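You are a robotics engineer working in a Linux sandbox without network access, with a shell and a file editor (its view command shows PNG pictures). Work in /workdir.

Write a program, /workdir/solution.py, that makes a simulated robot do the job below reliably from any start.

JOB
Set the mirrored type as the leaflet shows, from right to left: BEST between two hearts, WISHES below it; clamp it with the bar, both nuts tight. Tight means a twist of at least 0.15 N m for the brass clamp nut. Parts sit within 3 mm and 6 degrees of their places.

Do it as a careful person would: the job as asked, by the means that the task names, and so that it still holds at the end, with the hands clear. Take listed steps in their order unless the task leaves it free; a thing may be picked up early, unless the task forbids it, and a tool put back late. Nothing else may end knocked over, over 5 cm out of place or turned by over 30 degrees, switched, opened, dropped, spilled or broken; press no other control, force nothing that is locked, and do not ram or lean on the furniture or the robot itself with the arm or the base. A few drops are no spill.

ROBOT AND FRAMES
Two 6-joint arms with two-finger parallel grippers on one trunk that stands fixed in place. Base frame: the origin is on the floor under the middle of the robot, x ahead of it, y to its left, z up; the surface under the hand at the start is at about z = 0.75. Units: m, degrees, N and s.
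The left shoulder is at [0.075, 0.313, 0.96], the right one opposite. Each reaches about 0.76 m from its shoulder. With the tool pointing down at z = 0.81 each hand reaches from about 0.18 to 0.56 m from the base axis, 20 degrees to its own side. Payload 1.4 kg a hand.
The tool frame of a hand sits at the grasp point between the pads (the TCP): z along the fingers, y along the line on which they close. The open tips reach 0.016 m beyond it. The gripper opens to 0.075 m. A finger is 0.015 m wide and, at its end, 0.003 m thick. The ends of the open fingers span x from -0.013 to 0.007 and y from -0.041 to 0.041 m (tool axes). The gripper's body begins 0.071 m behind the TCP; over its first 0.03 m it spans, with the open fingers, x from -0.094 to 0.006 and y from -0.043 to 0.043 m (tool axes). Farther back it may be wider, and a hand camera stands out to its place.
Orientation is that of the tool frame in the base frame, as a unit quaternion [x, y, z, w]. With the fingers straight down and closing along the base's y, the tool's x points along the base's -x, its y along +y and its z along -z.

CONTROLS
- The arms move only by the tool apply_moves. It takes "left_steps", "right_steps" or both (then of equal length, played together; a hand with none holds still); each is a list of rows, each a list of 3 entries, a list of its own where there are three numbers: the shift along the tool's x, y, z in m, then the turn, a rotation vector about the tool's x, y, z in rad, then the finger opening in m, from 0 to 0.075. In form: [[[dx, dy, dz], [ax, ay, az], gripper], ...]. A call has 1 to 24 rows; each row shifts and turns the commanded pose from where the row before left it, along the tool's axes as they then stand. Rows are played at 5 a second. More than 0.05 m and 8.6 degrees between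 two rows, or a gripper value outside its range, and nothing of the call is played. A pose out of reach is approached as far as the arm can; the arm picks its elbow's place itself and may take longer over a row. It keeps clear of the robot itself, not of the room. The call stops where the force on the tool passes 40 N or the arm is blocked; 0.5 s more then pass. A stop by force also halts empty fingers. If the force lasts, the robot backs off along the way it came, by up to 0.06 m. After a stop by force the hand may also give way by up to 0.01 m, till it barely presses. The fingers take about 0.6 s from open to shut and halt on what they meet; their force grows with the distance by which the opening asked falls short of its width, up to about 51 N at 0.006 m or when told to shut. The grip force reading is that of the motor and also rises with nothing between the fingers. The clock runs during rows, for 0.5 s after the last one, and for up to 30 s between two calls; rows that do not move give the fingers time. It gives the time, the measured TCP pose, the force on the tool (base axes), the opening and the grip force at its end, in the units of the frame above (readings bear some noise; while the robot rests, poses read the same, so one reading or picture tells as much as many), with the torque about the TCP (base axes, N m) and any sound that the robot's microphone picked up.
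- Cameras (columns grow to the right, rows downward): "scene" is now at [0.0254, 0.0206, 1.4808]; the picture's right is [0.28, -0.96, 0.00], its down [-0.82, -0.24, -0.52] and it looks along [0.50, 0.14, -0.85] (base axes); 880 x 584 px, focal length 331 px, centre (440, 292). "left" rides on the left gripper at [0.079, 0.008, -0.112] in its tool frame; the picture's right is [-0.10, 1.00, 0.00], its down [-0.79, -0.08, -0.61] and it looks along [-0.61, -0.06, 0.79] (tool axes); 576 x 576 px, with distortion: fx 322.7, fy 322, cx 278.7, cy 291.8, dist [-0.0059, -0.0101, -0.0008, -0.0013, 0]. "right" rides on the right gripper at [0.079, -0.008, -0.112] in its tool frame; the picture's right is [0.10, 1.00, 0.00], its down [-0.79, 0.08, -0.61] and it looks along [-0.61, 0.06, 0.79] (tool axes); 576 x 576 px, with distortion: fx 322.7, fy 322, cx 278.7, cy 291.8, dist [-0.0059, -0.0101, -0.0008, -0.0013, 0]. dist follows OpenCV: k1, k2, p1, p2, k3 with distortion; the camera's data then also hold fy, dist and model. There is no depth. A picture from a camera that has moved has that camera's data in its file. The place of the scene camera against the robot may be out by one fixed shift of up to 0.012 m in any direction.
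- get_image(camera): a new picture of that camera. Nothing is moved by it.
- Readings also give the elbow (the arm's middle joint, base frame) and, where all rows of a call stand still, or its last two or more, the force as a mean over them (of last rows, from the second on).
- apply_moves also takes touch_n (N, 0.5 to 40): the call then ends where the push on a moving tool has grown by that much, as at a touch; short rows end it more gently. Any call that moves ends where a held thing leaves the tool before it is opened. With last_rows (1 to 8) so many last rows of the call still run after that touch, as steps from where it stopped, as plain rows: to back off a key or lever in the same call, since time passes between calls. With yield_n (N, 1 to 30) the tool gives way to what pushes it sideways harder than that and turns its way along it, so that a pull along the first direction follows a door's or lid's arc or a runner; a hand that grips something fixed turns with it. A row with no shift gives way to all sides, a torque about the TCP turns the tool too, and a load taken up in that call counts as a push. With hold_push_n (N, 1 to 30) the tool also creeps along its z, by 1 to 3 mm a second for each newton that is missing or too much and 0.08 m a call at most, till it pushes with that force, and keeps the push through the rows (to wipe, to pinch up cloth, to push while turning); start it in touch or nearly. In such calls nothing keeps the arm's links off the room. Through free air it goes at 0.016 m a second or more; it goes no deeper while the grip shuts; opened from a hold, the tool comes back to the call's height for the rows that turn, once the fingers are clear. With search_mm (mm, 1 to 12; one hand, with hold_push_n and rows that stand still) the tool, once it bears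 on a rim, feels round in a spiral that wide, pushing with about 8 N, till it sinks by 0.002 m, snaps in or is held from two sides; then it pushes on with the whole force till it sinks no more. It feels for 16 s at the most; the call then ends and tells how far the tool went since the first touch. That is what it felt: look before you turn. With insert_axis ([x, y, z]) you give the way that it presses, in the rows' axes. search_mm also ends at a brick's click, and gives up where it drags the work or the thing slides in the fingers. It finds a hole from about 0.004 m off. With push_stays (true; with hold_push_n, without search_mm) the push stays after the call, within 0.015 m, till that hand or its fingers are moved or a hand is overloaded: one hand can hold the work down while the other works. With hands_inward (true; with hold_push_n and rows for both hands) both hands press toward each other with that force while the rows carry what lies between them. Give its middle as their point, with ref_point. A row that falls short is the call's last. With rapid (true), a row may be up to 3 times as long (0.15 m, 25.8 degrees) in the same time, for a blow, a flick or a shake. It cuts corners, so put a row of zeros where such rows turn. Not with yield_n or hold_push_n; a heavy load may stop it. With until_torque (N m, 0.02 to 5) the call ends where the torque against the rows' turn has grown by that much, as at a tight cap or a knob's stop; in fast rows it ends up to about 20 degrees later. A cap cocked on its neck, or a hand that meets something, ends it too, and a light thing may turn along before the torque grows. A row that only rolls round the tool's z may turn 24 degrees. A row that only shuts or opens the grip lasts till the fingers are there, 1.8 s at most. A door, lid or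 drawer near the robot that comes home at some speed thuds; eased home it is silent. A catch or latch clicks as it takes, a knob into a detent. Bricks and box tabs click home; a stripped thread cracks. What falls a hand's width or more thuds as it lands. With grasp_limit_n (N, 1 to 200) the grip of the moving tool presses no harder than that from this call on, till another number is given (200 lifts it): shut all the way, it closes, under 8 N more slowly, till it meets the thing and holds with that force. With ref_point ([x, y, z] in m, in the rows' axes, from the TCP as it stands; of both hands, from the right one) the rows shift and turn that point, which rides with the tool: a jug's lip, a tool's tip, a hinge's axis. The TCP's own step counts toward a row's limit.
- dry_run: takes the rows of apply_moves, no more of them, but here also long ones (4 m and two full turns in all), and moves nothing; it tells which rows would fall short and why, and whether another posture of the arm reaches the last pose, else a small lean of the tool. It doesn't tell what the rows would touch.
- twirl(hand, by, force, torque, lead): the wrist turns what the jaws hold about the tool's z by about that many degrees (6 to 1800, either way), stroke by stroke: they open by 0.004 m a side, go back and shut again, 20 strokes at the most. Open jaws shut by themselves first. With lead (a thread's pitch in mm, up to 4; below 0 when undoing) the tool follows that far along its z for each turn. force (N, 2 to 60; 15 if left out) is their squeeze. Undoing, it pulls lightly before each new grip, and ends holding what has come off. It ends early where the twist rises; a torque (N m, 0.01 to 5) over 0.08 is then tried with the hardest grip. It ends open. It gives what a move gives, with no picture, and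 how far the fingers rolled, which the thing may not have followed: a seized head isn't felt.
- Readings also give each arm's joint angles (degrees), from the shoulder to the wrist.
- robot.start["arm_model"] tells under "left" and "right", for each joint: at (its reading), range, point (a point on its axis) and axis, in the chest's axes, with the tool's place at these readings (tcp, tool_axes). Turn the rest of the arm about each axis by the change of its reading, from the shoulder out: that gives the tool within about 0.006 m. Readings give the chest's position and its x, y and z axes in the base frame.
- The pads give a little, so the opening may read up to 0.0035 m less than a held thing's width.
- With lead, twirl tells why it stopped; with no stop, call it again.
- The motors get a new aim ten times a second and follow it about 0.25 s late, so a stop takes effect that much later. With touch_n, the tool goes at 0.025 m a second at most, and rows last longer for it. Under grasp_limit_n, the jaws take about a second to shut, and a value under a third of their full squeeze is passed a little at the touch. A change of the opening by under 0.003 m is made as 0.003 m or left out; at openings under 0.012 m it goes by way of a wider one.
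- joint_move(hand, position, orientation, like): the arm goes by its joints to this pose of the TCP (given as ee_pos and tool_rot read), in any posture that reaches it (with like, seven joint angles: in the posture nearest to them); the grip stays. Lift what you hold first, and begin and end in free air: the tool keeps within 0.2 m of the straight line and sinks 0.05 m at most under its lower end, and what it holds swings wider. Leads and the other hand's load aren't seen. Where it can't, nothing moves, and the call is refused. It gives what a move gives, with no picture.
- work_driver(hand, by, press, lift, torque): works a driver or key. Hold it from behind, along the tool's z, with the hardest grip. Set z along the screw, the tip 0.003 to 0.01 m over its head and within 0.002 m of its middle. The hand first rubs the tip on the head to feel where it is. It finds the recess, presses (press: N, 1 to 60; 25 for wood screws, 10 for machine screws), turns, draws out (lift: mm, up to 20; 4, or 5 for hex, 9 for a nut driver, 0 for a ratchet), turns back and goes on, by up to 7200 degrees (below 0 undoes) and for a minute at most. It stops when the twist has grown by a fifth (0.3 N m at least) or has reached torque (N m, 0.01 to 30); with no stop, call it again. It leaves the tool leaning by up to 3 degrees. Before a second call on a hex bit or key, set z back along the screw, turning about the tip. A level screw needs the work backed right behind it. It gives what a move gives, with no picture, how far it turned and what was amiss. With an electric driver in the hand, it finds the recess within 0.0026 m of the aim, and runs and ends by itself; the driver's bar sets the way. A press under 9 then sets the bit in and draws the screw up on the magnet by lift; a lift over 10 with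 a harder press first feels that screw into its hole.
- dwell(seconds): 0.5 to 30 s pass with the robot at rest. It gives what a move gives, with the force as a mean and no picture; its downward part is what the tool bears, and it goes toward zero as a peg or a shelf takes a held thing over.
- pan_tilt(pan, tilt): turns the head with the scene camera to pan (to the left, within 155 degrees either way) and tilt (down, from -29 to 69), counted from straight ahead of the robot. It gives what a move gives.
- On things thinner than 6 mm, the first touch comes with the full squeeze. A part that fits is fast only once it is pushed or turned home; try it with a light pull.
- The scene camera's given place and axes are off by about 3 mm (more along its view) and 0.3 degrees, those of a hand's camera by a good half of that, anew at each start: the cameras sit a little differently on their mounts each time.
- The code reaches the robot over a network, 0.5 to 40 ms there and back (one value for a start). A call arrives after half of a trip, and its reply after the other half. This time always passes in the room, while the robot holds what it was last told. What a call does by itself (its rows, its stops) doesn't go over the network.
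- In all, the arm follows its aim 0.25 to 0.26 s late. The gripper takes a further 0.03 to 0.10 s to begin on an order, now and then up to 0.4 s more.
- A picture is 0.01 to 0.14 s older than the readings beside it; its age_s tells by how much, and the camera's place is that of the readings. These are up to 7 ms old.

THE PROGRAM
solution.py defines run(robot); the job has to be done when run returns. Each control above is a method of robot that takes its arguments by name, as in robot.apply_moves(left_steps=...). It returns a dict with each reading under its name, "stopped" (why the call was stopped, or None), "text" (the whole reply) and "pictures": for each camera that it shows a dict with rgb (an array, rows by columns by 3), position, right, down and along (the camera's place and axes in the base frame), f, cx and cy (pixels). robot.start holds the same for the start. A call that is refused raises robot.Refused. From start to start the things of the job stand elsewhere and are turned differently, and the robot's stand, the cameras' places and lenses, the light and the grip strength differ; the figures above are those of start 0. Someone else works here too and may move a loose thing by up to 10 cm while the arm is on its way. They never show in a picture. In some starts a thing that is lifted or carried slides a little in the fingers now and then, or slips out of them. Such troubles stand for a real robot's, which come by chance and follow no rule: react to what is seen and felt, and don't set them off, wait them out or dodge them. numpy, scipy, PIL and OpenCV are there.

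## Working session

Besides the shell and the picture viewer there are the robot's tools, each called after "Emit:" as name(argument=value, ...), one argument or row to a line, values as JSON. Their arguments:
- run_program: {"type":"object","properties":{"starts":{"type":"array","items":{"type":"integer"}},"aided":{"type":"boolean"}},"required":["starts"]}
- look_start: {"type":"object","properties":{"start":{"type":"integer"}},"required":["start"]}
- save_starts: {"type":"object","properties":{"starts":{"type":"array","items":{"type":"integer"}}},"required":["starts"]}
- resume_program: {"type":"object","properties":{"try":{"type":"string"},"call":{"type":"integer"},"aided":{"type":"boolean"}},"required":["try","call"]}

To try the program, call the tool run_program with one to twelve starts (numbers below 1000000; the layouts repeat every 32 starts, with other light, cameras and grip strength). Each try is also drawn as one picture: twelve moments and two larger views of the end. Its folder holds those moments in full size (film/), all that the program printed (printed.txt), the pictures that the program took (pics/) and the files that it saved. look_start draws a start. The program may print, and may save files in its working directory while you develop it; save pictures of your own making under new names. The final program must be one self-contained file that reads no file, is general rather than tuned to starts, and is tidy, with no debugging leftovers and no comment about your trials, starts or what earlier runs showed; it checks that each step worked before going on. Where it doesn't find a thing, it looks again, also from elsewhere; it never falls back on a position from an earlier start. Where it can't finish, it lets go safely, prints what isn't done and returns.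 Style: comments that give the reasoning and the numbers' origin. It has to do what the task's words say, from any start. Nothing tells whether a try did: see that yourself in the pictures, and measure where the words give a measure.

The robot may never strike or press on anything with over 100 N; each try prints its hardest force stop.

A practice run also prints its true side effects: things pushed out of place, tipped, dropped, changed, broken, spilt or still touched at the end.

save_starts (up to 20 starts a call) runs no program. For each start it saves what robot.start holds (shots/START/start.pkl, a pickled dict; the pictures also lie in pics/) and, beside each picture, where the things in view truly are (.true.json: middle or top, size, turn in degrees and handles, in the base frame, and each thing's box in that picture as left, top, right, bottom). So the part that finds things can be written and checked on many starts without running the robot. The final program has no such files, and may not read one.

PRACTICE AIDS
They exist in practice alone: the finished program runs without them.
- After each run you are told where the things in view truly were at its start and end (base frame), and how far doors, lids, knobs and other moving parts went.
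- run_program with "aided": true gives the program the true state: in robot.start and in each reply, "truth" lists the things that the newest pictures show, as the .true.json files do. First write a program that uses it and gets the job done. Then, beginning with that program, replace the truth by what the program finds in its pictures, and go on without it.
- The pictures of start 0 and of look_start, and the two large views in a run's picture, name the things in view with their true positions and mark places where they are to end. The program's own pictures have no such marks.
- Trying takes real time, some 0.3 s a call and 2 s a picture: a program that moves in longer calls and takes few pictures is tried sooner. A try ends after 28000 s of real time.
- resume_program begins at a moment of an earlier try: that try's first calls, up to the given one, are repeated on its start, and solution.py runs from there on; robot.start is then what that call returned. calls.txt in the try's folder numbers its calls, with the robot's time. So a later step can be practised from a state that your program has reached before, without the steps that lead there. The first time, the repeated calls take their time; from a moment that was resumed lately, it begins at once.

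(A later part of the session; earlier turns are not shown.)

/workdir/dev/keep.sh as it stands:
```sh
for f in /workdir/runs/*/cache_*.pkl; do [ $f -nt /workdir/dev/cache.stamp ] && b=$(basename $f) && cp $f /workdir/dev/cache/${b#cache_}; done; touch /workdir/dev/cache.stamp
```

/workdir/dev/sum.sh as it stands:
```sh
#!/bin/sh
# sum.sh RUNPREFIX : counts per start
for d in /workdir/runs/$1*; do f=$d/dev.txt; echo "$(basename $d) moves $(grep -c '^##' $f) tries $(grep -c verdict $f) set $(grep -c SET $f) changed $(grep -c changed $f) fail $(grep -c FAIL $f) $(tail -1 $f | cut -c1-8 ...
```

```bash
cd /workdir && sh dev/keep.sh; sh dev/sum.sh 029 | head -150; tail -40 runs/029_start18/dev.txt
```

```text
029_start15 moves 30 tries 12 set 12 changed 1 fail 2 >> The type is set and clamped, and both nuts are tight.
029_start16 moves 31 tries 12 set 12 changed 1 fail 5 >> The type is set and clamped, and both nuts are tight.
029_start17 moves 26 tries 12 set 12 changed 1 fail 0 >> The type is set and clamped, and both nuts are tight.
029_start18 moves 3 tries 2 set 2 changed 0 fail 25 >> Not done: setting the type, laying the bar, tightening the nuts (the block is
029_start19 moves 31 tries 13 set 12 changed 3 fail 0 >> The type is set and clamped, and both nuts are tight.
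029_start22 moves 32 tries 12 set 12 changed 2 fail 2 >> The type is set and clamped, and both nuts are tight.
029_start4 moves 40 tries 12 set 12 changed 2 fail 9 >> The type is set and clamped, and both nuts are tight.
029_start5 moves 26 tries 13 set 12 changed 0 fail 2 >> The type is set and clamped, and both nuts are tight.
029_start6 moves 23 tries 12 set 12 changed 0 fail 0 >> The type is set and clamped, and both nuts are tight.
029_start8 moves 24 tries 12 set 12 changed 0 fail 0 >> The type is set and clamped, and both nuts are tight.
   chase [-0.04 -0.08  0.22] 0.85 500 1
   misses 0:0.5 1:0.0
   found []
   found [('block', '0.45', [-3, 363])]
   FAIL: the block is out of reach
   found [('block', '0.41', [-89, 149])]
   FAIL: the block is out of reach
   found [('E block', '0.48', [-95, 238])]
   FAIL: the E block is out of reach
   found [('block', '0.29', [-95, 239])]
   FAIL: the block is out of reach
   found [('block', '0.37', [-3, 361])]
   found []
   found []
   found []
   FAIL: the block is out of reach
   found [('block', '0.35', [-89, 149])]
   FAIL: the block is out of reach
   found [('block', '0.21', [-95, 239])]
   FAIL: the block is out of reach
   found [('block', '0.32', [-3, 362])]
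   FAIL: the block is out of reach
   found [('block', '0.24', [-89, 148])]
   FAIL: the block is out of reach
   found [('E block', '0.15', [-95, 239])]
   FAIL: the E block is out of reach
   found [('E block', '0.03', [-96, 239])]
   FAIL: the E block is out of reach
   found [('block', '-0.06', [-95, 238])]
   FAIL: the block is out of reach
   found [('block', '0.15', [-3, 361])]
   FAIL: the block is out of reach
   found [('E block', '0.07', [-89, 149])]
   FAIL: the E block is out of reach
   found [('block', '0.03', [-89, 150])]
   FAIL: the block is out of reach
   found [('block', '-0.20', [-94, 239])]
   FAIL: the block is out of reach
   found [('block', '0.04', [-3, 361])]
>> Not done: setting the type, laying the bar, tightening the nuts (the block is out of reach).
```

```bash
cd /workdir && cat src/m_type.py src/k_plan.py
```

```text
# ---------------------------------------------------------------- setting the type
# A pocket is only 0.35 mm a side larger than a block's foot, less than the arm can be steered to. So
# the block comes down tilted, with one corner first and some millimetres inside the pocket. It is
# pushed into the pocket's corner, set upright and pressed home. That corner is the near left one:
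# the block then leans away from those already set.

SEAT = 9.5 * MM                                        # a set block's middle over the chase's top
CORNER = np.array([-FOOT_HALF, WIDTH_HALF, -15]) * MM
LETTER_PLAY = 1.6                                      # mm; a set letter shows no farther from its place
INSIDE = np.array([4.5, 4.5])                          # mm; along y it may just brush the next block


def seat(k):
    return pose(pos=POCKETS[k] + SEAT * EZ)


def full_tilt(world, k):
    """Degrees about x and y. With these the corner sinks 3.5 mm before the foot meets the far rims.
    The 4 mm to a block on the left leave room for less."""
    return np.array([7 if k % 6 < 5 and k + 1 in world.type else 12, 9])


def cornered(k, inside, height, tilt, twist=0.0):
    """A block's pose in the chase's frame: its leading corner so many mm inside of its place and over
    the chase's top."""
    R = about(EZ, twist) @ about(EX, -tilt[0]) @ about(EY, -tilt[1])
    corner = POCKETS[k] + CORNER * [1, 1, 0] + np.array([inside[0], -inside[1], height]) * MM
    return pose(R, corner - R @ CORNER)


def setting_costs(hands, world, part, k):
    """Of each grip for setting the block in pocket k; an I may go in either way round."""
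    grips, options = GRIPS[Block], []
    across = grips.widths == Block.jaws[0].width * MM      # only across the body is there room for the fingers
    for turn in (np.eye(4), HALF_TURN)[:1 + (part.glyph in ("I", None))]:
        T, besides = world.chase @ seat(k) @ turn, np.full(grips.costs.shape, np.inf)
        # The fingers widen toward the hand, and 3 mm off they would come down on the next block.
        spare = finger_room(T @ grips.tools[across], (2 * BODY_HALF - 6) * MM, world.type_boxes) / MM
        besides[across] = np.where(spare > 1.5, np.clip((4 - spare) / 3, 0, 1), np.inf)
        # Tilted and sunk into the pocket, a hand that leans may come down on the chase.
        tilted, open_to = world.chase @ cornered(k, INSIDE, -5, full_tilt(world, k)) @ turn @ grips.tools, np.isfinite(besides)
        besides[open_to] += 0.3 * np.maximum(0, -world.clearance(tilted[open_to], 2 * BODY_HALF * MM, [part], limit=0.007) / MM)
        options.append(grip_costs(hands, world, part, T, 6 * MM, besides)
                       + 0.5 * np.array([strain(hand, tilted) for hand in hands]) + 1.2 * obliqueness(hands[0], tilted) ** 6)
    return np.min(options, 0)


def see_chase(view, world, hand):
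    """Updates world.seen to what this view shows, and tells whether it showed the chase."""
    filled = list(world.type)
    bodies = [one for k in filled for one in placed(seat(k), Block.shape)]
    bare = chase_edges(2.5 * MM, filled)

    def edges(eye):
        found = [bare(eye)]
        for k in filled:
            block = Block(None)
            block.glyph = TEXT[k]
            own = block.edges(eye - seat(k)[:3, 3])
            found.append(own[own[:, 2] > 0] + np.append(seat(k)[:3, 3], np.zeros(4)))
        found = np.concatenate(found)
        return found[in_sight(found[:, :3], eye, bodies)] if bodies else found

    hidden = world.studs + [one for part in world.parts if not (part.home and isinstance(part, Block)) for one in part.boxes]
    if hand.part is not None:
        hidden += placed(view.tool @ inv(hand.grip), hand.part.shape)
    view, fits = view.without(hidden), []
    # From close by, the fit's radius of 6 pixels is only 2 mm.
    for shift in sorted(square(4 * MM, 4 * MM) @ [EX, EY], key=np.linalg.norm):
        fits.append(fit_pose([view], edges, shifted(world.seen, shift), loose((3, 3, 1.5), 0.4), (6, 4, 3, 2, 2), world.seen))
        if fits[-1][1] > 0.75:
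            break
    T, share, count = max(fits, key=lambda f: f[1])
    dbg('   chase', (T - world.chase)[:3, 3] * 1000, '%.2f' % share, count, len(fits))
    if share > 0.5 and count > 40:
        world.seen = T
    return world.seen is T


def letter_miss(view, T, glyph):
    """How far, in mm, the letter shows from where the pose T puts it; nan where it is hidden."""
    px = view.project(apply(T, FACE))
    if not view.sees(px[8:-8, 8:-8], 1).all():
        return np.nan
    match = cv2.matchTemplate(view.sample(view.smooth[..., 1], px), TEMPLATES[glyph], cv2.TM_CCOEFF_NORMED)
    peak = np.unravel_index(match.argmax(), match.shape) - (np.array(match.shape) - 1) / 2
    return np.hypot(*peak) * FACE_STEP / MM if match.max() > 0.65 else 9.0


def aligned(views, world, hand):
    """The views that show the chase, with their cameras put so that all show it at one place."""
    kept = [(view, inv(world.seen) @ view.camera) for view in views if see_chase(view, world, hand)]
    for view, camera in kept:
        view.camera = world.seen @ camera
    return [view for view, _ in kept]


def type_misses(views, world):
    """By pocket. Seen from 30 degrees aside, a block that stands on the rim shows 3.5 mm off."""
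    misses = {k: [letter_miss(view, world.seen @ seat(k), TEXT[k]) for view in views] for k in world.type}
    misses = {k: np.nanmedian(seen) for k, seen in misses.items() if np.isfinite(seen).any()}
    dbg('   misses', ' '.join('%d:%.1f' % m for m in misses.items()))
    return misses


def find_displaced(views, world, block):
    """Looks near its pocket for a block that may stand on the rim, lean in it or sit in the next one.
    Between its neighbours only its upper half shows. Returns the support; the block is home if no
    other pose fits clearly better than its seat."""
    home = world.seen @ seat(block.pocket)
    views = showing(views, home[:3, 3], 6)
    if not views:
        return 0.0
    for view in views:
        trace(view)
    upper = copy.copy(block)
    upper.coarse = np.concatenate([Block.coarse[Block.coarse[:, 2] > 0], LETTER_EDGES[block.glyph][::2]])
    poses = np.array([resting(Block, home[:3, :3] @ about(EZ, turn) @ about(EX, roll) @ about(EY, pitch), home[:3, 3], home[2, 3] - 15 * MM)
                      for turn in (-20, -10, 0, 10, 20) for roll in range(-36, 37, 9) for pitch in range(-20, 21, 10)])
    moves = np.array([(x, y, z) for x, y in square(27, 1.5) if abs(x) < 13 for z in (0, 3, 6)]) * MM
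    scores = sweep(views, upper, poses, moves)
    trials = []
    for start, sigma in [(home, loose(0.7, 1))] + [(shifted(poses[k], moves[scores[k].argmax()]), loose(2, 6))
                                                   for k in np.argsort(-scores.max(1))[:8]]:
        trial = copy.copy(block)
        trial.pose, trial.screens = start, world.type_boxes
        trial.pose = fit_pose(views, trial.edges, start, sigma, (4, 3, 2))[0]
        glyph, _, _, weight = read_letter(trial.pose, views)
        same = glyph == block.glyph or weight < 0.2
        trials.append((same * (support(trial, views) + (0 if trials else 0.06)), trial.pose))
    merit, T = max(trials, key=lambda trial: trial[0])
    block.home = merit > 0.5 and T is trials[0][1]
    block.pose = block.pose if block.home else T
    return merit


# Rows of the push into the corner: force in N, and the corner's aim. Wood on steel has a friction of
# about 1, so a slanting push would stick at the first wall: it goes left first, then toward the robot.
CORNER_PUSH = [((0, 1.5, -3), (4.5, 3)), ((0, 3, -3), (4.5, 0.5)), ((0, 4.5, -3), (4.5, -2)), ((-1, 6, -3), (3.5, -3)),
               ((-2.5, 4.5, -3), (2, -2)), ((-4, 3, -3), (0, -1)), ((-5.5, 2, -3), (-2, 0)), ((-6, 2, -3), (-3, 0)),
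               ((-4.5, 4.5, -3), (-1, -1)), ((-4, 4, -3), (0, 0))]
# Rows that set it upright and press it home: force, the corner's height, share of the tilt, twist.
RIGHTING = [((-3, 3, -3), -4, 0.8, 0), ((-3, 3, -3), -4, 0.6, 0), ((-3, 3, -3), -4, 0.4, 0), ((-3, 3, -3), -5, 0.25, 0),
            ((-2, 2, -4), -5, 0.1, 0), ((-1, 1, -6), -6, 0, 0), ((0, 0, -8), -6, 0, 2), ((0, 0, -8), -6, 0, -2),
            ((0, 0, -10), -6, 0, 0), ((0, 0, -10), -6, 0, 0)] + [((0, 0, -3), -6, 0, 0)] * 3


def set_block(hand, world, k):
    part, tilt = hand.part, full_tilt(world, k)
    if part.glyph == "I":
        tools = np.array([world.chase @ cornered(k, INSIDE, 0, tilt) @ turn @ hand.grip for turn in (np.eye(4), HALF_TURN)])
        costs = strain(hand, tools) + crowding(world, lifted(tools, 4 * MM), hand.width, part)
        hand.grip = HALF_TURN @ hand.grip if costs[1] < costs[0] else hand.grip

    def tool(inside, height):
        return world.seen @ cornered(k, inside, height, tilt) @ hand.grip

    def pressing(force, inside, height, share=1.0, twist=0.0):
        block = world.seen @ cornered(k, inside, height, share * tilt, twist)
        point = apply(block, CORNER * ([1, 1, 1] if share else [0, 0, 1]))
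        return hand.bearing(block @ hand.grip, point, world.seen[:3, :3] @ force)

    def corner():
        return (apply(inv(world.seen) @ hand.pose @ inv(hand.grip), CORNER) - POCKETS[k] - CORNER * [1, 1, 0]) / MM

    hand.travel(tool((2, 0), 32), world)
    for aside in ((0, 0), (0, 2), (2, 0), (0, -2), (-1.5, 0)):
        view = hand.look()
        merit = check_held(hand, view, world)
        see_chase(view, world, hand)
        inside = INSIDE + aside
        # It passes the top of its neighbour, 24 mm high, without coming closer to it.
        hand.steer(tool(inside * [1, 0], 24))
        for where, height in ((inside * [1, 0.2], 13), (inside, 4)):
            if hand.steer(tool(where, height)) > 6 * MM:
                raise Failure(f"something was in the way of the {part.name}")
        dbg('   hover', '%.2f' % merit, (inv(tool(inside, 4)) @ hand.pose)[:3, 3] * 1000)
        note(hand, 'above', world.seen, k)
        hand.play([pressing((0, 0, 0), inside, height) for height in (1, -2, -4, -6, -6.5)])
        note(hand, 'land', world.seen, k)
        if corner()[2] < 0:
            hand.play([pressing(force, where, -3.5) for force, where in CORNER_PUSH])
            note(hand, 'corner', world.seen, k)
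            hand.play([pressing(force, (0, 0), *rest) for force, *rest in RIGHTING])
            note(hand, 'press', world.seen, k)
            view = hand.look()
            see_chase(view, world, hand)
            merit = check_held(hand, view, world)
            off = (inv(world.seen @ seat(k)) @ view.tool @ inv(hand.grip))[:3, 3] / MM
            dbg('   verdict', '%.1f' % corner()[2], off, '%.1f %.2f' % (np.hypot(*off[:2]), merit))
            # On the rim it would stand 6 mm higher, and the next pocket is 24 mm away.
            if off[2] < 2.8 and np.hypot(*off[:2]) < 6:
                break
        # Straight up, and clear of the next block, which friction would lift out.
        here = hand.biased(hand.pose)
        clear = shifted(here, np.clip(-corner()[1] - 1, 0, 4) * MM * EY + 3 * MM * EZ)
        hand.play(hand.line(hand.aim, here) + hand.line(here, clear, 0.003) + hand.line(clear, shifted(clear, 0.03 * EZ), 0.008))
        hand.go(hand.biased(tool((2, 0), 32)))
    else:
        raise Failure(f"the {part.name} didn't go into its pocket")
    part.pose, part.pocket, part.home = world.chase @ seat(k), k, True
    world.parts.append(part)
    let_go(hand, hand.width, 6 * MM)
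# ---------------------------------------------------------------- choosing grips and stopovers
# A part that lies on its side, points the wrong way or is on the wrong arm's side can't go home in
# one grip. It is then put down on the free desk in front of the board and taken anew.

HOVER = 0.045          # from here a grip is looked at; it clears a block of 30 mm
GRIP_STEP = 10         # degrees between the grips round one closing line
TIP = 17 * MM          # from the TCP to the fingertips
SLACK = 12 * MM        # how much wider than a part the fingers come down


def upward(tools):
    """The steepest way up that keeps a part between the open fingers."""
    closing = tools[..., :3, 1]
    return unit(EZ - closing * closing[..., 2:])


def lifted(tools, by):
    tools = tools.copy()
    tools[..., :3, 3] += by * upward(tools)
    return tools


def finger_room(tools, gap, boxes):
    """The distance between the fingers' ends, taken closely, and the boxes."""
    fingers = np.concatenate([finger_points(gap, side, range(17, -14, -3)) for side in (-1, 1)])
    return gaps(fingers @ np.swapaxes(tools[..., :3, :3], -1, -2) + tools[..., None, :3, 3], boxes, 0.01).min(-1)


class Grips:
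    """All grips on one kind of part: tool poses in its frame by jaw, turn and variant."""

    def __init__(self, kind):
        jaws = [jaw._replace(closing=sign * jaw.closing) for sign in (1, -1) for jaw in kind.jaws]
        variants = list(itertools.product(enumerate(kind.depths), kind.asides, kind.tips))
        self.usual = len(kind.asides) * len(kind.tips)      # the second depth, square and in the middle
        self.tools = np.zeros((len(jaws), 360 // GRIP_STEP, len(variants), 4, 4))
        self.costs = np.zeros(self.tools.shape[:3])
        self.widths, self.leans = np.array([jaw.width * MM for jaw in jaws]), np.array([jaw.lean for jaw in jaws])
        for j, jaw in enumerate(jaws):
            for k in range(self.tools.shape[1]):
                approach = about(jaw.closing, k * GRIP_STEP) @ (-EZ if jaw.closing[2] == 0 else EX)
                T = pose(np.stack([np.cross(jaw.closing, approach), jaw.closing, approach], 1), jaw.middle * MM)
                self.tools[j, k] = [pose(about(EY, tip)) @ T @ pose(pos=[aside * MM, 0, depth * MM - TIP])
                                    for (_, depth), aside, tip in variants]
            # The fingers must not meet the part anywhere but on those faces, as on a block's foot.
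            clear = finger_room(self.tools[j], self.widths[j] + (6 + 0.1 * max(kind.tips)) * MM, kind.shape) > 2.8 * MM
            self.costs[j] = np.where(clear & [abs(aside) <= jaw.aside for _, aside, _ in variants], jaw.cost, np.inf)
        self.costs += [0.12 * rank ** 1.5 + 0.02 * abs(aside) + 0.03 * abs(tip) for (rank, _), aside, tip in variants]


GRIPS = {kind: Grips(kind) for kind in (Block, Nut, Bar)}


def strain(hand, tools):
    """The cost of reaching these tool poses from above; one more grip would cost 1."""
    cost = np.full(tools.shape[:-2], np.inf)
    steep = tools[..., 2, 2] < -np.cos(np.radians(52))
    room = np.minimum(hand.room(tools[steep]), hand.room(lifted(tools[steep], HOVER)))
    cost[steep] = np.where(room > 6, 0.8 * np.clip((22 - room) / 16, 0, 1) ** 2 + 0.4 * (1 + tools[steep][:, 2, 2]), np.inf)
    return cost


def obliqueness(hand, tools):
    """The sine of the angle between the vertical and the camera's sight to the fingertips. A picture
    tells a held part's range only to 2 mm, and this share of that goes sideways."""
    return np.sqrt(1 - (tools[..., 2, :3] @ unit(hand.mount[:3, 3] - TIP * EZ)) ** 2)


def crowding(world, tools, gap, part):
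    """The cost of what stands near these tool poses and the way down to them."""
    spare = np.min([world.clearance(lifted(tools, by), gap, [part], limit=0.012) for by in (0, 0.012, 0.026, HOVER)], 0)
    return np.where(spare > 0, 0.6 * np.clip(1 - spare / (4 * MM), 0, 1) ** 2, np.inf)


def grip_costs(hands, world, part, T, slack=SLACK, besides=0.0):
    """For the part at pose T, by hand, jaw, turn and variant, on top of the costs besides."""
    grips = GRIPS[type(part)]
    tools = T @ grips.tools
    costs = np.array([strain(hand, tools) for hand in hands]) + grips.costs + besides
    for j, width in enumerate(grips.widths):
        open_to = np.isfinite(costs[:, j]).any(0)
        if open_to.any():
            costs[:, j, open_to] += crowding(world, tools[j, open_to], width + slack, part)
    return costs


def stopovers(world, part, count=10):
    """Poses in which the part could be put down, at the freest spots, and what each costs."""
    spots = desk_grid(world.chase, (-0.18, -0.12), (-0.27, 0.27))
    others = np.array([other.pose[:2, 3] for other in world.parts if other is not part] + [[0, 0]])
    length = [0, 0.2 if isinstance(part, Bar) else 0]
    near = np.linalg.norm(np.maximum(np.abs(spots[:, None, :2] - others) - length, 0), axis=2).min(1)
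    crowd = np.where(near > 0.045, np.clip((0.11 - near) / 0.06, 0, 1) ** 2, np.inf)
    order = crowd + np.abs(spots[:, 1] - world.chase[1, 3])
    poses, costs = [], []
    for _ in range(count):
        best = order.argmin()
        order = order + 0.3 * np.exp(-(np.linalg.norm(spots - spots[best], axis=1) / 0.04) ** 2)
        if isinstance(part, Nut):
            turns = [(about(EX, flip), 0.0) for flip in (0, 180)]
        elif isinstance(part, Bar):
            turns = [(world.chase[:3, :3] @ about(EZ, yaw), 0.0) for yaw in (0, 180)]
        else:
            stances = [(np.eye(3), 0.0)] + [(about(axis, sign * tilt), 0.3) for axis, tilt in ((EX, 90), (EY, 100.4)) for sign in (1, -1)]
            turns = [(about(EZ, yaw) @ stance, cost) for stance, cost in stances for yaw in range(0, 360, 30)]
        poses += [resting(part, R, spots[best], DESK_Z) for R, _ in turns]
        costs += [crowd[best] + cost for _, cost in turns]
    return np.array(poses), np.array(costs)


class Move:
    """One grip. The fingers come down at approach and turn the part square to them, which gives grip.
    The part goes home if stopover is None, else it is let go at release to lie there."""

    def __init__(self, cost, hand, approach, grip, width, stopover=None, release=None):
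        self.cost, self.hand, self.approach, self.grip, self.width = cost, hand, approach, grip, width
        self.stopover, self.release = stopover, release


def plan(hands, world, part, homing, direct=True):
    """The first move of the cheapest sequence; homing gives the cost of going home with each grip.
    A block whose letter isn't known yet has to stand upright on the desk first."""
    grips = GRIPS[type(part)]
    squared = np.repeat(grips.tools[:, :, ::len(part.tips)], len(part.tips), 2)
    unread = isinstance(part, Block) and part.glyph is None
    places, place_costs = stopovers(world, part)
    upright = np.abs(places[:, 2, 2]) > 0.99
    # At a stopover only the reach and the desk are weighed at first, for one variant of each grip.
    tools = places[:, None, None] @ grips.tools[:, :, grips.usual]
    points, keep = gripper_points(0.035)
    above = np.array([(T[..., 2, :3] @ points[::3].T - keep[::3]).min(-1) + T[..., 2, 3] > DESK_Z - 2 * MM for T in tools])
    there = np.array([np.where(above, strain(hand, tools), np.inf) for hand in hands], np.float32)
    # Letting go with a lean is like holding the part by a neighbouring turn of the same jaw.
    steps = np.arange(-4, 5)
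    limits = np.where(upright[:, None], grips.leans, np.minimum(grips.leans, GRIP_STEP))[..., None]
    leaning = np.array([np.roll(there, -step, -1) + place_costs[:, None, None]
                        + np.where(abs(step) * GRIP_STEP <= limits, 0.5 * (step * GRIP_STEP / (limits + 1)) ** 2, np.inf)
                        for step in steps], np.float32)
    putting, there = leaning.min(0), there + grips.costs.min(-1) + 1
    remaining = np.where(upright | (not unread), (there + homing.min(-1)[:, None]).min((0, 2, 3)), np.inf)
    for _ in range(3):
        onward = (putting + remaining[:, None, None]).min(1)
        remaining = np.minimum(remaining, (there + onward[:, None]).min((0, 2, 3)))

    taking = grip_costs(hands, world, part, part.pose) + 1
    costs = taking + homing + (0 if direct and not unread else np.inf)
    h, j, k, v = np.unravel_index(costs.argmin(), costs.shape)
    best = Move(costs.min(), hands[h], grips.tools[j, k, v], squared[j, k, v], grips.widths[j])
    bounds = taking + onward[..., None]
    for h, j, k, v in zip(*np.unravel_index(np.argsort(bounds, None)[:80], bounds.shape)):
        if bounds[h, j, k, v] >= best.cost - 0.05:
            break
        ahead, grip = leaning[:, h, :, j, k] + remaining, squared[j, k, v]
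        s, p = np.unravel_index(np.argsort(ahead, None)[:16], ahead.shape)
        turns = tools[p, j, (k + steps[s]) % tools.shape[2], :3, :3] @ grip[:3, :3].T
        releases = np.array([resting(part, R, spot, DESK_Z) for R, spot in zip(turns, places[p, :3, 3])])
        costs = taking[h, j, k, v] + ahead[s, p] + crowding(world, releases @ grip, grips.widths[j] + SLACK, part)
        if costs.min() < best.cost:
            best = Move(costs.min(), hands[h], grips.tools[j, k, v], grip, grips.widths[j],
                        places[p[costs.argmin()]], releases[costs.argmin()])
    return best
```

```bash
cd /workdir && cat src/y_job.py src/l_handle.py
```

```text
# ---------------------------------------------------------------- the job

class Missing(Failure):
    """A part hasn't turned up in any search."""


def anywhere(part):
    """The costs of going home for a part that only has to get out of the way."""
    return np.zeros((len(HANDS),) + GRIPS[type(part)].costs.shape)


class Job:
    def __init__(self, robot):
        self.robot, self.world = robot, None
        self.hands = [Hand(robot, name) for name in HANDS]
        self.busy = None
        self.unsure = False                   # whether something has gone wrong since the studs were seen
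        self.searches = 0                     # of the whole desk
        self.tried = collections.Counter()    # how often a hand has taken a block to a pocket

    def use(self, hand):
        """Only one arm is over the desk's middle at a time."""
        for other in self.hands:
            if other is not hand:
                other.park(self.world)
        if hand is not None and hand is not self.busy:
            hand.reply = max((one.reply for one in self.hands), key=lambda reply: reply["clock"])
            hand.resync()
        self.busy = hand

    def prepare(self):
        for hand in self.hands:
            hand.play(hand.swing(hand.q, hand.joints(hand.parking)[0]))
            hand.parked = True
        self.world = World(find_chase(self.robot))
        for hand in self.hands:
            self.use(hand)
            calibrate(hand, self.world)

    def look_at(self, spots, most):
        """Views of these spots, each taken with the arm on its side."""
        views, middle = [], self.world.chase[1, 3] / 2
        self.world.unseen = placed(self.world.chase, [box((-250, -420, -50), (190, 420, 22))])
        try:
            for hand in sorted(self.hands, key=lambda h: h.parked):
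                own = spots[(spots[:, 1] - middle) * hand.side >= 0]
                if len(own) > 0.2 * len(spots):
                    self.use(hand)
                    hand.tag = 'survey'
                    views += look_over(hand, self.world, own, most=most)
        finally:
            self.world.unseen = []
        return views

    def search(self, spots, most=12):
        found = discover(self.look_at(spots, most), self.world, spots)
        dbg('   found', [(p.name, '%.2f' % p.merit, ((inv(self.world.chase) @ p.pose)[:2, 3] * 1000).round().astype(int).tolist()) for p in found])
        return found

    def search_desk(self):
        """The first search leaves out the chase, and each one the leaflet."""
        spots = desk_grid(self.world.chase, (-0.23, 0.16), (-0.39, 0.39))
        x, y, _ = apply(inv(self.world.chase), spots).T
        self.searches += 1
        self.search(spots[((x < 0.11) | (y < 0.17)) & ((np.abs(x) > 0.06) | (np.abs(y) > 0.13) | (self.searches > 1))])

    def search_near(self, point):
        """Someone may have moved a thing by 10 cm, and a dropped one rolls about as far."""
        x, y, _ = apply(inv(self.world.chase), point)
        self.search(desk_grid(self.world.chase, (max(x - 0.12, -0.24), min(x + 0.12, 0.17)), (y - 0.12, y + 0.12)), most=5)

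    def loose(self, kind, glyph=None):
        """The parts that may be the wanted one: unread blocks are stood up till the letter shows.
        Where there is none, or only a doubtful one, the desk is searched again."""
        while True:
            parts = [part for part in self.world.parts if isinstance(part, kind) and not part.home]
            sure = [part for part in parts if part.merit > 0.45]
            for some in (sure, parts)[:1 + (self.searches > 3)]:
                wanted = [part for part in some if part.glyph == glyph] or [part for part in some if part.glyph is None]
                if wanted:
                    return wanted
            if self.searches > 5:
                raise Missing(f"no {glyph or kind.__name__.lower()} was found")
            self.search_desk()

    def search_bar(self):
        """The head's camera shows roughly where it is, and a hand's camera how it lies."""
        for pan, tilt in HEAD_AIMS:
            self.use(None)
            self.robot.pan_tilt(pan=pan, tilt=tilt)
            overview = View(self.robot.get_image(camera="scene")["pictures"]["scene"])
            ends = spot_bar(overview, self.world)
            # Each end may lie on the desk, on the board, on the rests or on the type.
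            options = [[overview.on_plane(end, CHASE_Z + z * MM) for z in (0, -17, -8, 28)] for end in ends]
            bar = fit_bar(self.look_at(np.linspace(options[0][0], options[1][0], 9), 4), self.world,
                          [bar_between(a, b) for a, b in itertools.product(*options)])
            dbg('   bar %.2f' % bar.merit, (inv(self.world.chase) @ bar.pose)[:3, 3] * 1000, bar.pose[:3, 1], bar.pose[:3, 2])
            if bar.merit > 0.5:
                self.world.parts.append(bar)
                return bar
        raise Failure("the bar was not found")

    def recover(self, failure):
        """Frees the busy hand and finds out where the part in question is now."""
        hand, lost, where, self.unsure = self.busy, None, None, True
        over_chase = hand is not None and self.world.floor(hand.pose[:3, 3]) > BOARD_Z
        if isinstance(failure, Lost):
            lost, where = failure.part, failure.part.pose[:3, 3]
            self.world.parts.remove(lost)
            self.world.doubts.append(lost.pose)
        if hand is not None:
            if hand.part is not None and not hand.holding:
                lost, where, hand.part = hand.part, hand.pose[:3, 3], None
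            if hand.part is None and hand.gap == 0:
                hand.play([max(hand.opening, 0.02) + SLACK])
            if hand.pose[2, 3] < CHASE_Z + 0.06:
                hand.go(lifted(hand.aim, HOVER), shift=0.015)
            if hand.part is not None:
                put_down(set_aside(hand, self.world), self.world)
        if over_chase:      # blocks may have been pushed out of their pockets, or something may lie there
            self.proofread()
            self.search(apply(self.world.chase, POCKETS), 4)
        if lost is not None and not isinstance(lost, Bar):
            self.search_near(where)

    def attempt(self, step, moves, failures=8):
        """Repeats a step till it reports that it is done, or has had so many moves or failures."""
        for _ in range(moves):
            try:
                if step():
                    return
            except Changed as changed:
                dbg('   changed:', changed)
            except Failure as failure:
                failures -= 1
                if failures < 0 or isinstance(failure, Missing):
                    raise
                for _ in range(3):
                    dbg('   FAIL:', failure)
                    try:
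                        self.recover(failure)
                        break
                    except Failure as again:
                        failure = again
        raise Failure("it took too many moves")

    def bring(self, parts, homing, direct=True):
        """Makes the best next move with one of these parts. Returns the hand if it now holds the part
        ready to go home, or None after a stopover."""
        moves = [(plan(self.hands, self.world, part, homing(part), direct), part) for part in parts]
        move, part = min(moves, key=lambda m: m[0].cost + 10 * max(0.0, 0.65 - m[1].merit))
        if not np.isfinite(move.cost):
            raise Lost(part, "is out of reach")
        C = self.world.chase
        dbg('##', part.name, move.hand.name, 'cost %.2f' % move.cost, 'at', ((inv(C) @ part.pose)[:3, 3] * 1000).round(), 'up', part.pose[2, :3], 'z', (part.pose @ move.approach)[2, :3], 'w %.1f' % (move.width * 1000), 'home' if move.stopover is None else ('stop', ((inv(C) @ move.stopover)[:2, 3] * 1000).round(), move.release[2, :3]), 't=%d' % max(h.reply['clock'] for h in self.hands))
        self.use(move.hand)
        move.hand.tag = 'take'
        take(move, self.world, part)
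        dbg('   took %.2f' % part.merit, (inv(move.hand.grip) @ move.grip)[:3, 3] * 1000, '%.1f' % angle(move.hand.grip, move.grip), move.hand.opening)
        if move.stopover is None:
            return move.hand
        move.hand.tag = 'put'
        put_down(move, self.world)
        dbg('   put', part.name, '%.2f' % part.merit, (part.pose - move.stopover)[:3, 3] * 1000, '%.1f' % angle(part.pose, move.stopover))
        return None

    # ---- the steps; each call makes one move and tells whether the step is done

    def fetch(self):
        """Parts behind the board can't be reached past the set type, so they come to the front first."""
        later = copy.copy(self.world)
        later.behind = later.behind + [one for k in range(12) for one in placed(later.chase @ seat(k), Block.shape)]
        for part in self.world.parts:
            wanted = not isinstance(part, Bar) and part.glyph in TEXT + [None] and part.merit > 0.6
            if wanted and apply(inv(later.chase), part.pose[:3, 3])[0] > CHASE_HALF[0]:
                now, then = (grip_costs(self.hands, world, part, part.pose).min() for world in (self.world, later))
                if np.isfinite(now) and then > now + 0.3:
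                    self.bring([part], anywhere, direct=False)
                    return False
        return True

    def clear(self):
        """Takes off the chase what has fallen onto it or has left its pocket."""
        for part in self.world.parts:
            place = apply(inv(self.world.chase), part.pose[:3, 3])
            if not part.home and not isinstance(part, Bar) and (np.abs(place[:2]) < CHASE_HALF).all():
                self.bring([part], anywhere, direct=False)
                return False
        return True

    def fill(self):
        """Sets the first block that is missing; in the end all are looked over once more."""
        if not self.clear():
            return False
        empty = [k for k in range(12) if k not in self.world.type]
        if not empty:
            return self.proofread()
        k = empty[0]
        tried = np.array([1.5 * self.tried[hand, k] for hand in self.hands]).reshape(-1, 1, 1, 1)
        hand = self.bring(self.loose(Block, TEXT[k]), lambda part: setting_costs(self.hands, self.world, part, k) + tried)
        if hand is not None:
            hand.tag = 'set%d' % k
            self.tried[hand, k] += 1
            set_block(hand, self.world, k)
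            hand.tag = 'proof'
            hand.travel(shifted(hand.aim, 0.015 * EZ - 0.11 * EX), self.world)
            misses = type_misses(aligned([hand.look()], self.world, hand), self.world)
            dbg('   SET', k, truth_of(hand, self.world.chase, k))
            if k not in misses or max(misses.values()) > LETTER_PLAY:
                self.proofread()
            checkpoint(self, 'fill%d' % k)
        return False

    def proofread(self):
        """Looks at the type from several sides, and tells whether all of it sits in its pockets.
        A block that doesn't is loose again."""
        world = self.world
        views = aligned(self.look_at(apply(world.chase, POCKETS)[list(world.type)], 4), world, self.busy) if world.type else []
        doubtful = [world.type[k] for k, miss in type_misses(views, world).items() if miss > LETTER_PLAY]
        for block in doubtful:
            block.home = False
        for block in doubtful:
            block.merit = find_displaced(views, world, block)
            home = world.seen @ seat(block.pocket)
            dbg('   displaced', block.name, block.pocket, '%.2f' % block.merit, (inv(home) @ block.pose)[:3, 3] * 1000, np.degrees(rotvec((inv(home) @ block.pose)[:3, :3])))
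        gone = [block for block in doubtful if block.merit <= 0.5]
        world.parts = [part for part in world.parts if part not in gone]
        if gone:
            self.search_near(np.mean([block.pose[:3, 3] for block in gone], 0))
        return all(block.home for block in doubtful)

    def clamp(self):
        bar = next((part for part in self.world.parts if isinstance(part, Bar)), None) or self.search_bar()
        if bar.home:
            return self.check_bar(bar)
        costs = []
        for _ in range(2):
            bar.pose = bar.pose @ OTHER_END
            costs.append((grip_costs(self.hands, self.world, bar, bar.pose) + laying_costs(self.hands, self.world, bar)).min())
        bar.pose = bar.pose @ OTHER_END if costs[0] < costs[1] else bar.pose
        hand = self.bring([bar], lambda part: laying_costs(self.hands, self.world, part))
        if hand is not None:
            hand.tag = 'bar'
            lay_bar(hand, self.world)
        return False

    def check_bar(self, bar):
        """An end that has stayed on its stud's tip lies 19 mm too high."""
        self.world.parts.remove(bar)
        views = self.look_at(apply(self.world.chase, [[0, y * STUD_Y, 0] for y in (-1, -0.8, 0.8, 1)]), 2)
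        starts = [self.world.chase @ over_studs(side, BAR_SEAT, tilt) for side, tilt in ((1, 0), (1, 5), (-1, 5))]
        seen = fit_bar(views, self.world, starts)
        ends = apply(inv(self.world.chase) @ seen.pose, [NEAR_HOLE, apply(OTHER_END, NEAR_HOLE)]) / MM
        dbg('   bar check %.2f' % seen.merit, ends.ravel(), truth(self.busy, 'bar'))
        if seen.merit > 0.4 and ends[:, 2].max() < BAR_SEAT + 8 and np.abs(np.abs(ends[:, :2]) - [0, STUD_Y / MM]).max() < 5:
            self.world.parts.append(bar)
            return True
        if seen.merit > 0.5:
            self.world.parts.append(seen)
        return False

    def nut_on(self, side):
        """The nut on this stud, if any. A nut that has left the fingers may well sit on its thread."""
        stud = self.world.chase @ on_stud(side, NUT_CAUGHT)
        near = [part for part in self.world.parts if isinstance(part, Nut) and distance(part.pose, stud) < 0.03]
        known = next((nut for nut in near if nut.home), None)
        if known is not None or not self.unsure:
            return known
        views = aligned(self.look_at(apply(stud, ring(15, 1, 6)[:, :3]), 3), self.world, self.busy)
        if not views:
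            raise Failure("the stud couldn't be seen")
        nut = see_nut(views, self.world, side)
        if nut is not None:
            self.world.parts = [part for part in self.world.parts if part not in near] + [nut]
        return nut

    def screw(self, side, tight):
        """One nut alone would lever the bar up on the other side, so the first is only run down at first."""
        nut = self.nut_on(side)
        if nut is not None and not nut.home:
            self.bring([nut], anywhere, direct=False)
            return False
        self.unsure = False
        if nut is None:
            hand = self.bring(self.loose(Nut), lambda part: starting_costs(self.hands, self.world, part, side))
            if hand is not None:
                hand.tag = 'nut'
                start_nut(hand, self.world, side)
            return False
        hand, grip, length = choose_strokes(self.hands, self.world, nut)
        dbg('## turn', side, hand.name, length, grip[:3, 2], grip[:3, 3] * 1000, 't=%d' % max(h.reply['clock'] for h in self.hands))
        self.use(hand)
        hand.tag = 'turn'
        nut.height = max(nut.height, NUT_SEAT - 1)
        twist = turn_nut(hand, self.world, nut, grip, length, NUT_SEAT + (-3 if tight else 0.4))
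        if twist > 0.8 * TIGHT or (not tight and nut.height < NUT_SEAT + 0.5):
            return True
        raise Lost(nut, "doesn't get tight")

    # ---- the job's parts

    def survey(self):
        self.search_bar()
        self.search_desk()
        self.attempt(self.fetch, 14)

    def set_type(self):
        self.attempt(self.fill, 90, 25)

    def lay_bar(self):
        self.attempt(self.clamp, 20)

    def tighten(self):
        for side, tight in ((-1, False), (1, True), (-1, True)):
            self.attempt(lambda: self.screw(side, tight), 20)

    def finish(self):
        """Puts down what is still held and takes both hands out of the way."""
        if self.world is not None:
            if self.busy is not None and (self.busy.part is not None or self.busy.gap == 0):
                self.recover(None)
            self.use(None)
# ---------------------------------------------------------------- taking and putting down

HELD_MERIT = 0.5      # the support from which a held part counts as seen; most have 0.6 to 0.8


class Changed(Failure):
    """A part isn't where or what it was thought to be, so the plan is made anew."""


class Lost(Failure):
    """A part has to be looked for anew."""

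    def __init__(self, part, why="isn't where it should be"):
        super().__init__(f"the {part.name} {why}")
        self.part = part


def check_place(view, world, part, reach=0.014):
    """Finds the part anew in a close view. Returns the support."""
    trace(view)
    moves = np.column_stack([square(reach, 1 * MM), np.zeros(len(square(reach, 1 * MM)))])
    poses = np.array([pose(about(EZ, turn) @ part.pose[:3, :3], part.pose[:3, 3]) for turn in range(-15, 16, 5)])
    scores = sweep([view], type(part), poses, moves) - 0.04 * np.linalg.norm(moves, axis=1) / reach
    starts = [part.pose] + [shifted(poses[k], moves[scores[k].argmax()]) for k in np.argsort(-scores.max(1))[:3]]
    if isinstance(part, Bar):      # its long edges fit as well after it has been moved lengthwise
        starts.append(slid([view], part.pose, 110))
    trials = []
    for start in starts:
        trial = copy.copy(part)
        trial.pose = start
        # One view tells little about the range; the height is known better from what the part lies on.
        trials.append((refine(trial, [view], loose(3 - 2.2 * np.abs(start[2, :3]), 2 + 4 * np.abs(start[2, :3]))), trial))
    merit, trial = max(trials, key=lambda t: t[0])
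    if merit > 0.5:
        part.pose, part.glyph, part.evidence, part.merit = settled(trial, world), trial.glyph, trial.evidence, merit
    return merit


def descend(hand, T, gap=None, heights=(0.025, 0.012, 0.0)):
    for height in heights:
        hand.steer(lifted(T, height), gap)


def take(move, world, part):
    hand, before, glyph = move.hand, part.pose, part.glyph
    hand.travel(lifted(before @ move.approach, HOVER), world, min(OPEN, move.width + 0.035))
    part.screens = world.type_boxes
    if check_place(hand.look(), world, part) < 0.5:
        raise Lost(part)
    if isinstance(part, Nut):      # keep the grip's heading, whatever the turn of the fitted frame
        spins = np.array([part.pose @ pose(about(EZ, turn)) for turn in range(0, 360, 3)])
        part.pose = spins[np.argmin([angle(spin, before) for spin in spins])]
    T = part.pose @ move.approach
    spare = world.clearance(np.array([T, lifted(T, 0.015)]), move.width + SLACK, [part]).min()
    if (part.glyph != glyph or angle(before, part.pose) > 12 or distance(before, part.pose) > 0.02
            or hand.room(T) < 4 or spare < -1.5 * MM):
        raise Changed(f"the {part.name} lies otherwise than it seemed")
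    descend(hand, T, move.width + SLACK)
    if distance(hand.pose, T) > 3 * MM:
        hand.steer(T)
    off = inv(T) @ hand.pose
    dbg('   reached', off[:3, 3] * 1000)
    if distance(hand.pose, T) > 4 * MM:      # the fingers have come down on something
        raise Lost(part)
    hand.play([0.0] * 3)
    if isinstance(part, Block) and move.width + 2.5 * MM < hand.opening < 2 * FOOT_HALF * MM:
        # They have caught its foot. The joints' friction eats about half of this rise.
        hand.play([move.width + SLACK] * 2 + hand.line(hand.aim, lifted(hand.aim, 7 * MM), 0.003))
        off = inv(T) @ hand.pose
        dbg('   foot; again', off[:3, 3] * 1000)
        hand.play([0.0] * 3)
    if not -4 * MM < hand.opening - move.width < 2.5 * MM:
        dbg('   opening', hand.opening)
        let_go(hand, max(move.width, hand.opening))
        raise Lost(part)
    # The fingers centre the part and turn it square to them; the rest stays as it was reached.
    hand.grip = move.grip @ pose(rotation(rotvec(off[:3, :3]) * EY), off[:3, 3] * [1, 0, 1])
    hand.part, hand.width, part.screens = part, move.width, ()
    world.parts.remove(part)
    hand.go(lifted(hand.aim, HOVER), shift=0.02)
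    check_held(hand, hand.look(), world)


def check_held(hand, view, world):
    """Fits the grip to the view, and returns the support. Between the flat pads a part may slide by
    some millimetres, but it keeps its turn, which one picture tells far worse than the taking did."""
    part, grip = copy.copy(hand.part), hand.grip
    if not hand.holding:
        raise Failure(f"the {part.name} has slipped out of the {hand.name} hand")
    view = copy.copy(view)
    view.free, view.nearness = np.ones_like(view.free), None
    trace(view)
    half = hand.width / MM / 2
    fingers = placed(view.tool, [box((-60, side * (half + 0.3), -60), (6.5, side * (half + 9), 16)) for side in (-1, 1)])
    part.pose, part.screens = view.tool @ inv(grip), fingers + world.type_boxes
    eye = apply(inv(part.pose), view.camera[:3, 3])
    across = unit(np.cross(grip[:3, 1], eye - apply(grip, 0.01 * EZ)))
    axes = np.stack([across, grip[:3, 1], np.cross(across, grip[:3, 1])], 1)      # the last one toward the camera
    edges = part.edges(eye)
    if len(edges) < 25:
        return 0.0
    moves = square(9, 0.4)
    moves = moves[np.abs(moves[:, 1]) < 3]
    places = apply(part.pose, moves @ axes[:, :2].T * MM)
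    shifts = np.rint(view.project(places) - view.project(part.pose[:3, 3])).astype(int)
    scores = nearness(view, apply(part.pose, edges[:, :3]), edges[:, 3:6] @ part.pose[:3, :3].T, shifts).mean(0) / 255
    part.pose = pose(part.pose[:3, :3], places[np.argmax(scores - np.abs(moves) @ [0.004, 0.01])])
    part.pose = fit_pose([view], part.edges, part.pose, loose((1, 1, 2), 0.01), (3, 2, 2), axes=axes)[0]
    merit = support(part, [view])
    if merit > HELD_MERIT:
        hand.grip = inv(part.pose) @ view.tool
    return merit


def let_go(hand, width, slack=SLACK):
    """Takes the load off the arm, opens and rises."""
    hand.go(hand.biased(hand.pose))
    hand.play([], width + slack)
    hand.part = None
    hand.go(lifted(hand.aim, HOVER), shift=0.015)


def set_aside(hand, world):
    """A move that puts what the hand holds down on the desk in any stance."""
    places, costs = stopovers(world, hand.part)
    tools = places @ hand.grip
    costs = costs + strain(hand, tools)
    near = np.flatnonzero(np.isfinite(costs))
    # Where the fingers stick out under the part, they come down on the desk before it does.
    for height in (3 * MM, 8 * MM) if len(near) else ():
        total = costs[near] + crowding(world, lifted(tools[near], height), hand.width + SLACK, hand.part)
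        if np.isfinite(total.min()):
            return Move(total.min(), hand, hand.grip, hand.grip, hand.width, *places[[near[total.argmin()]] * 2])
    raise Failure(f"there is no place to put the {hand.part.name} down")


def put_down(move, world):
    hand, part = move.hand, move.hand.part
    hand.travel(lifted(move.release @ hand.grip, HOVER), world)
    check_held(hand, hand.look(), world)
    T = move.release @ hand.grip
    descend(hand, T, heights=(0.025, 0.012, 0.003))
    hand.play([hand.bearing(T, T[:3, 3], -push * EZ) for push in (0, 1.5, 2.5)])
    part.pose = move.stopover
    world.parts.append(part)
    let_go(hand, move.width)
    hand.play([], min(OPEN, move.width + 0.035))
    if check_place(hand.look(), world, part) < 0.5:
        raise Lost(part)
```

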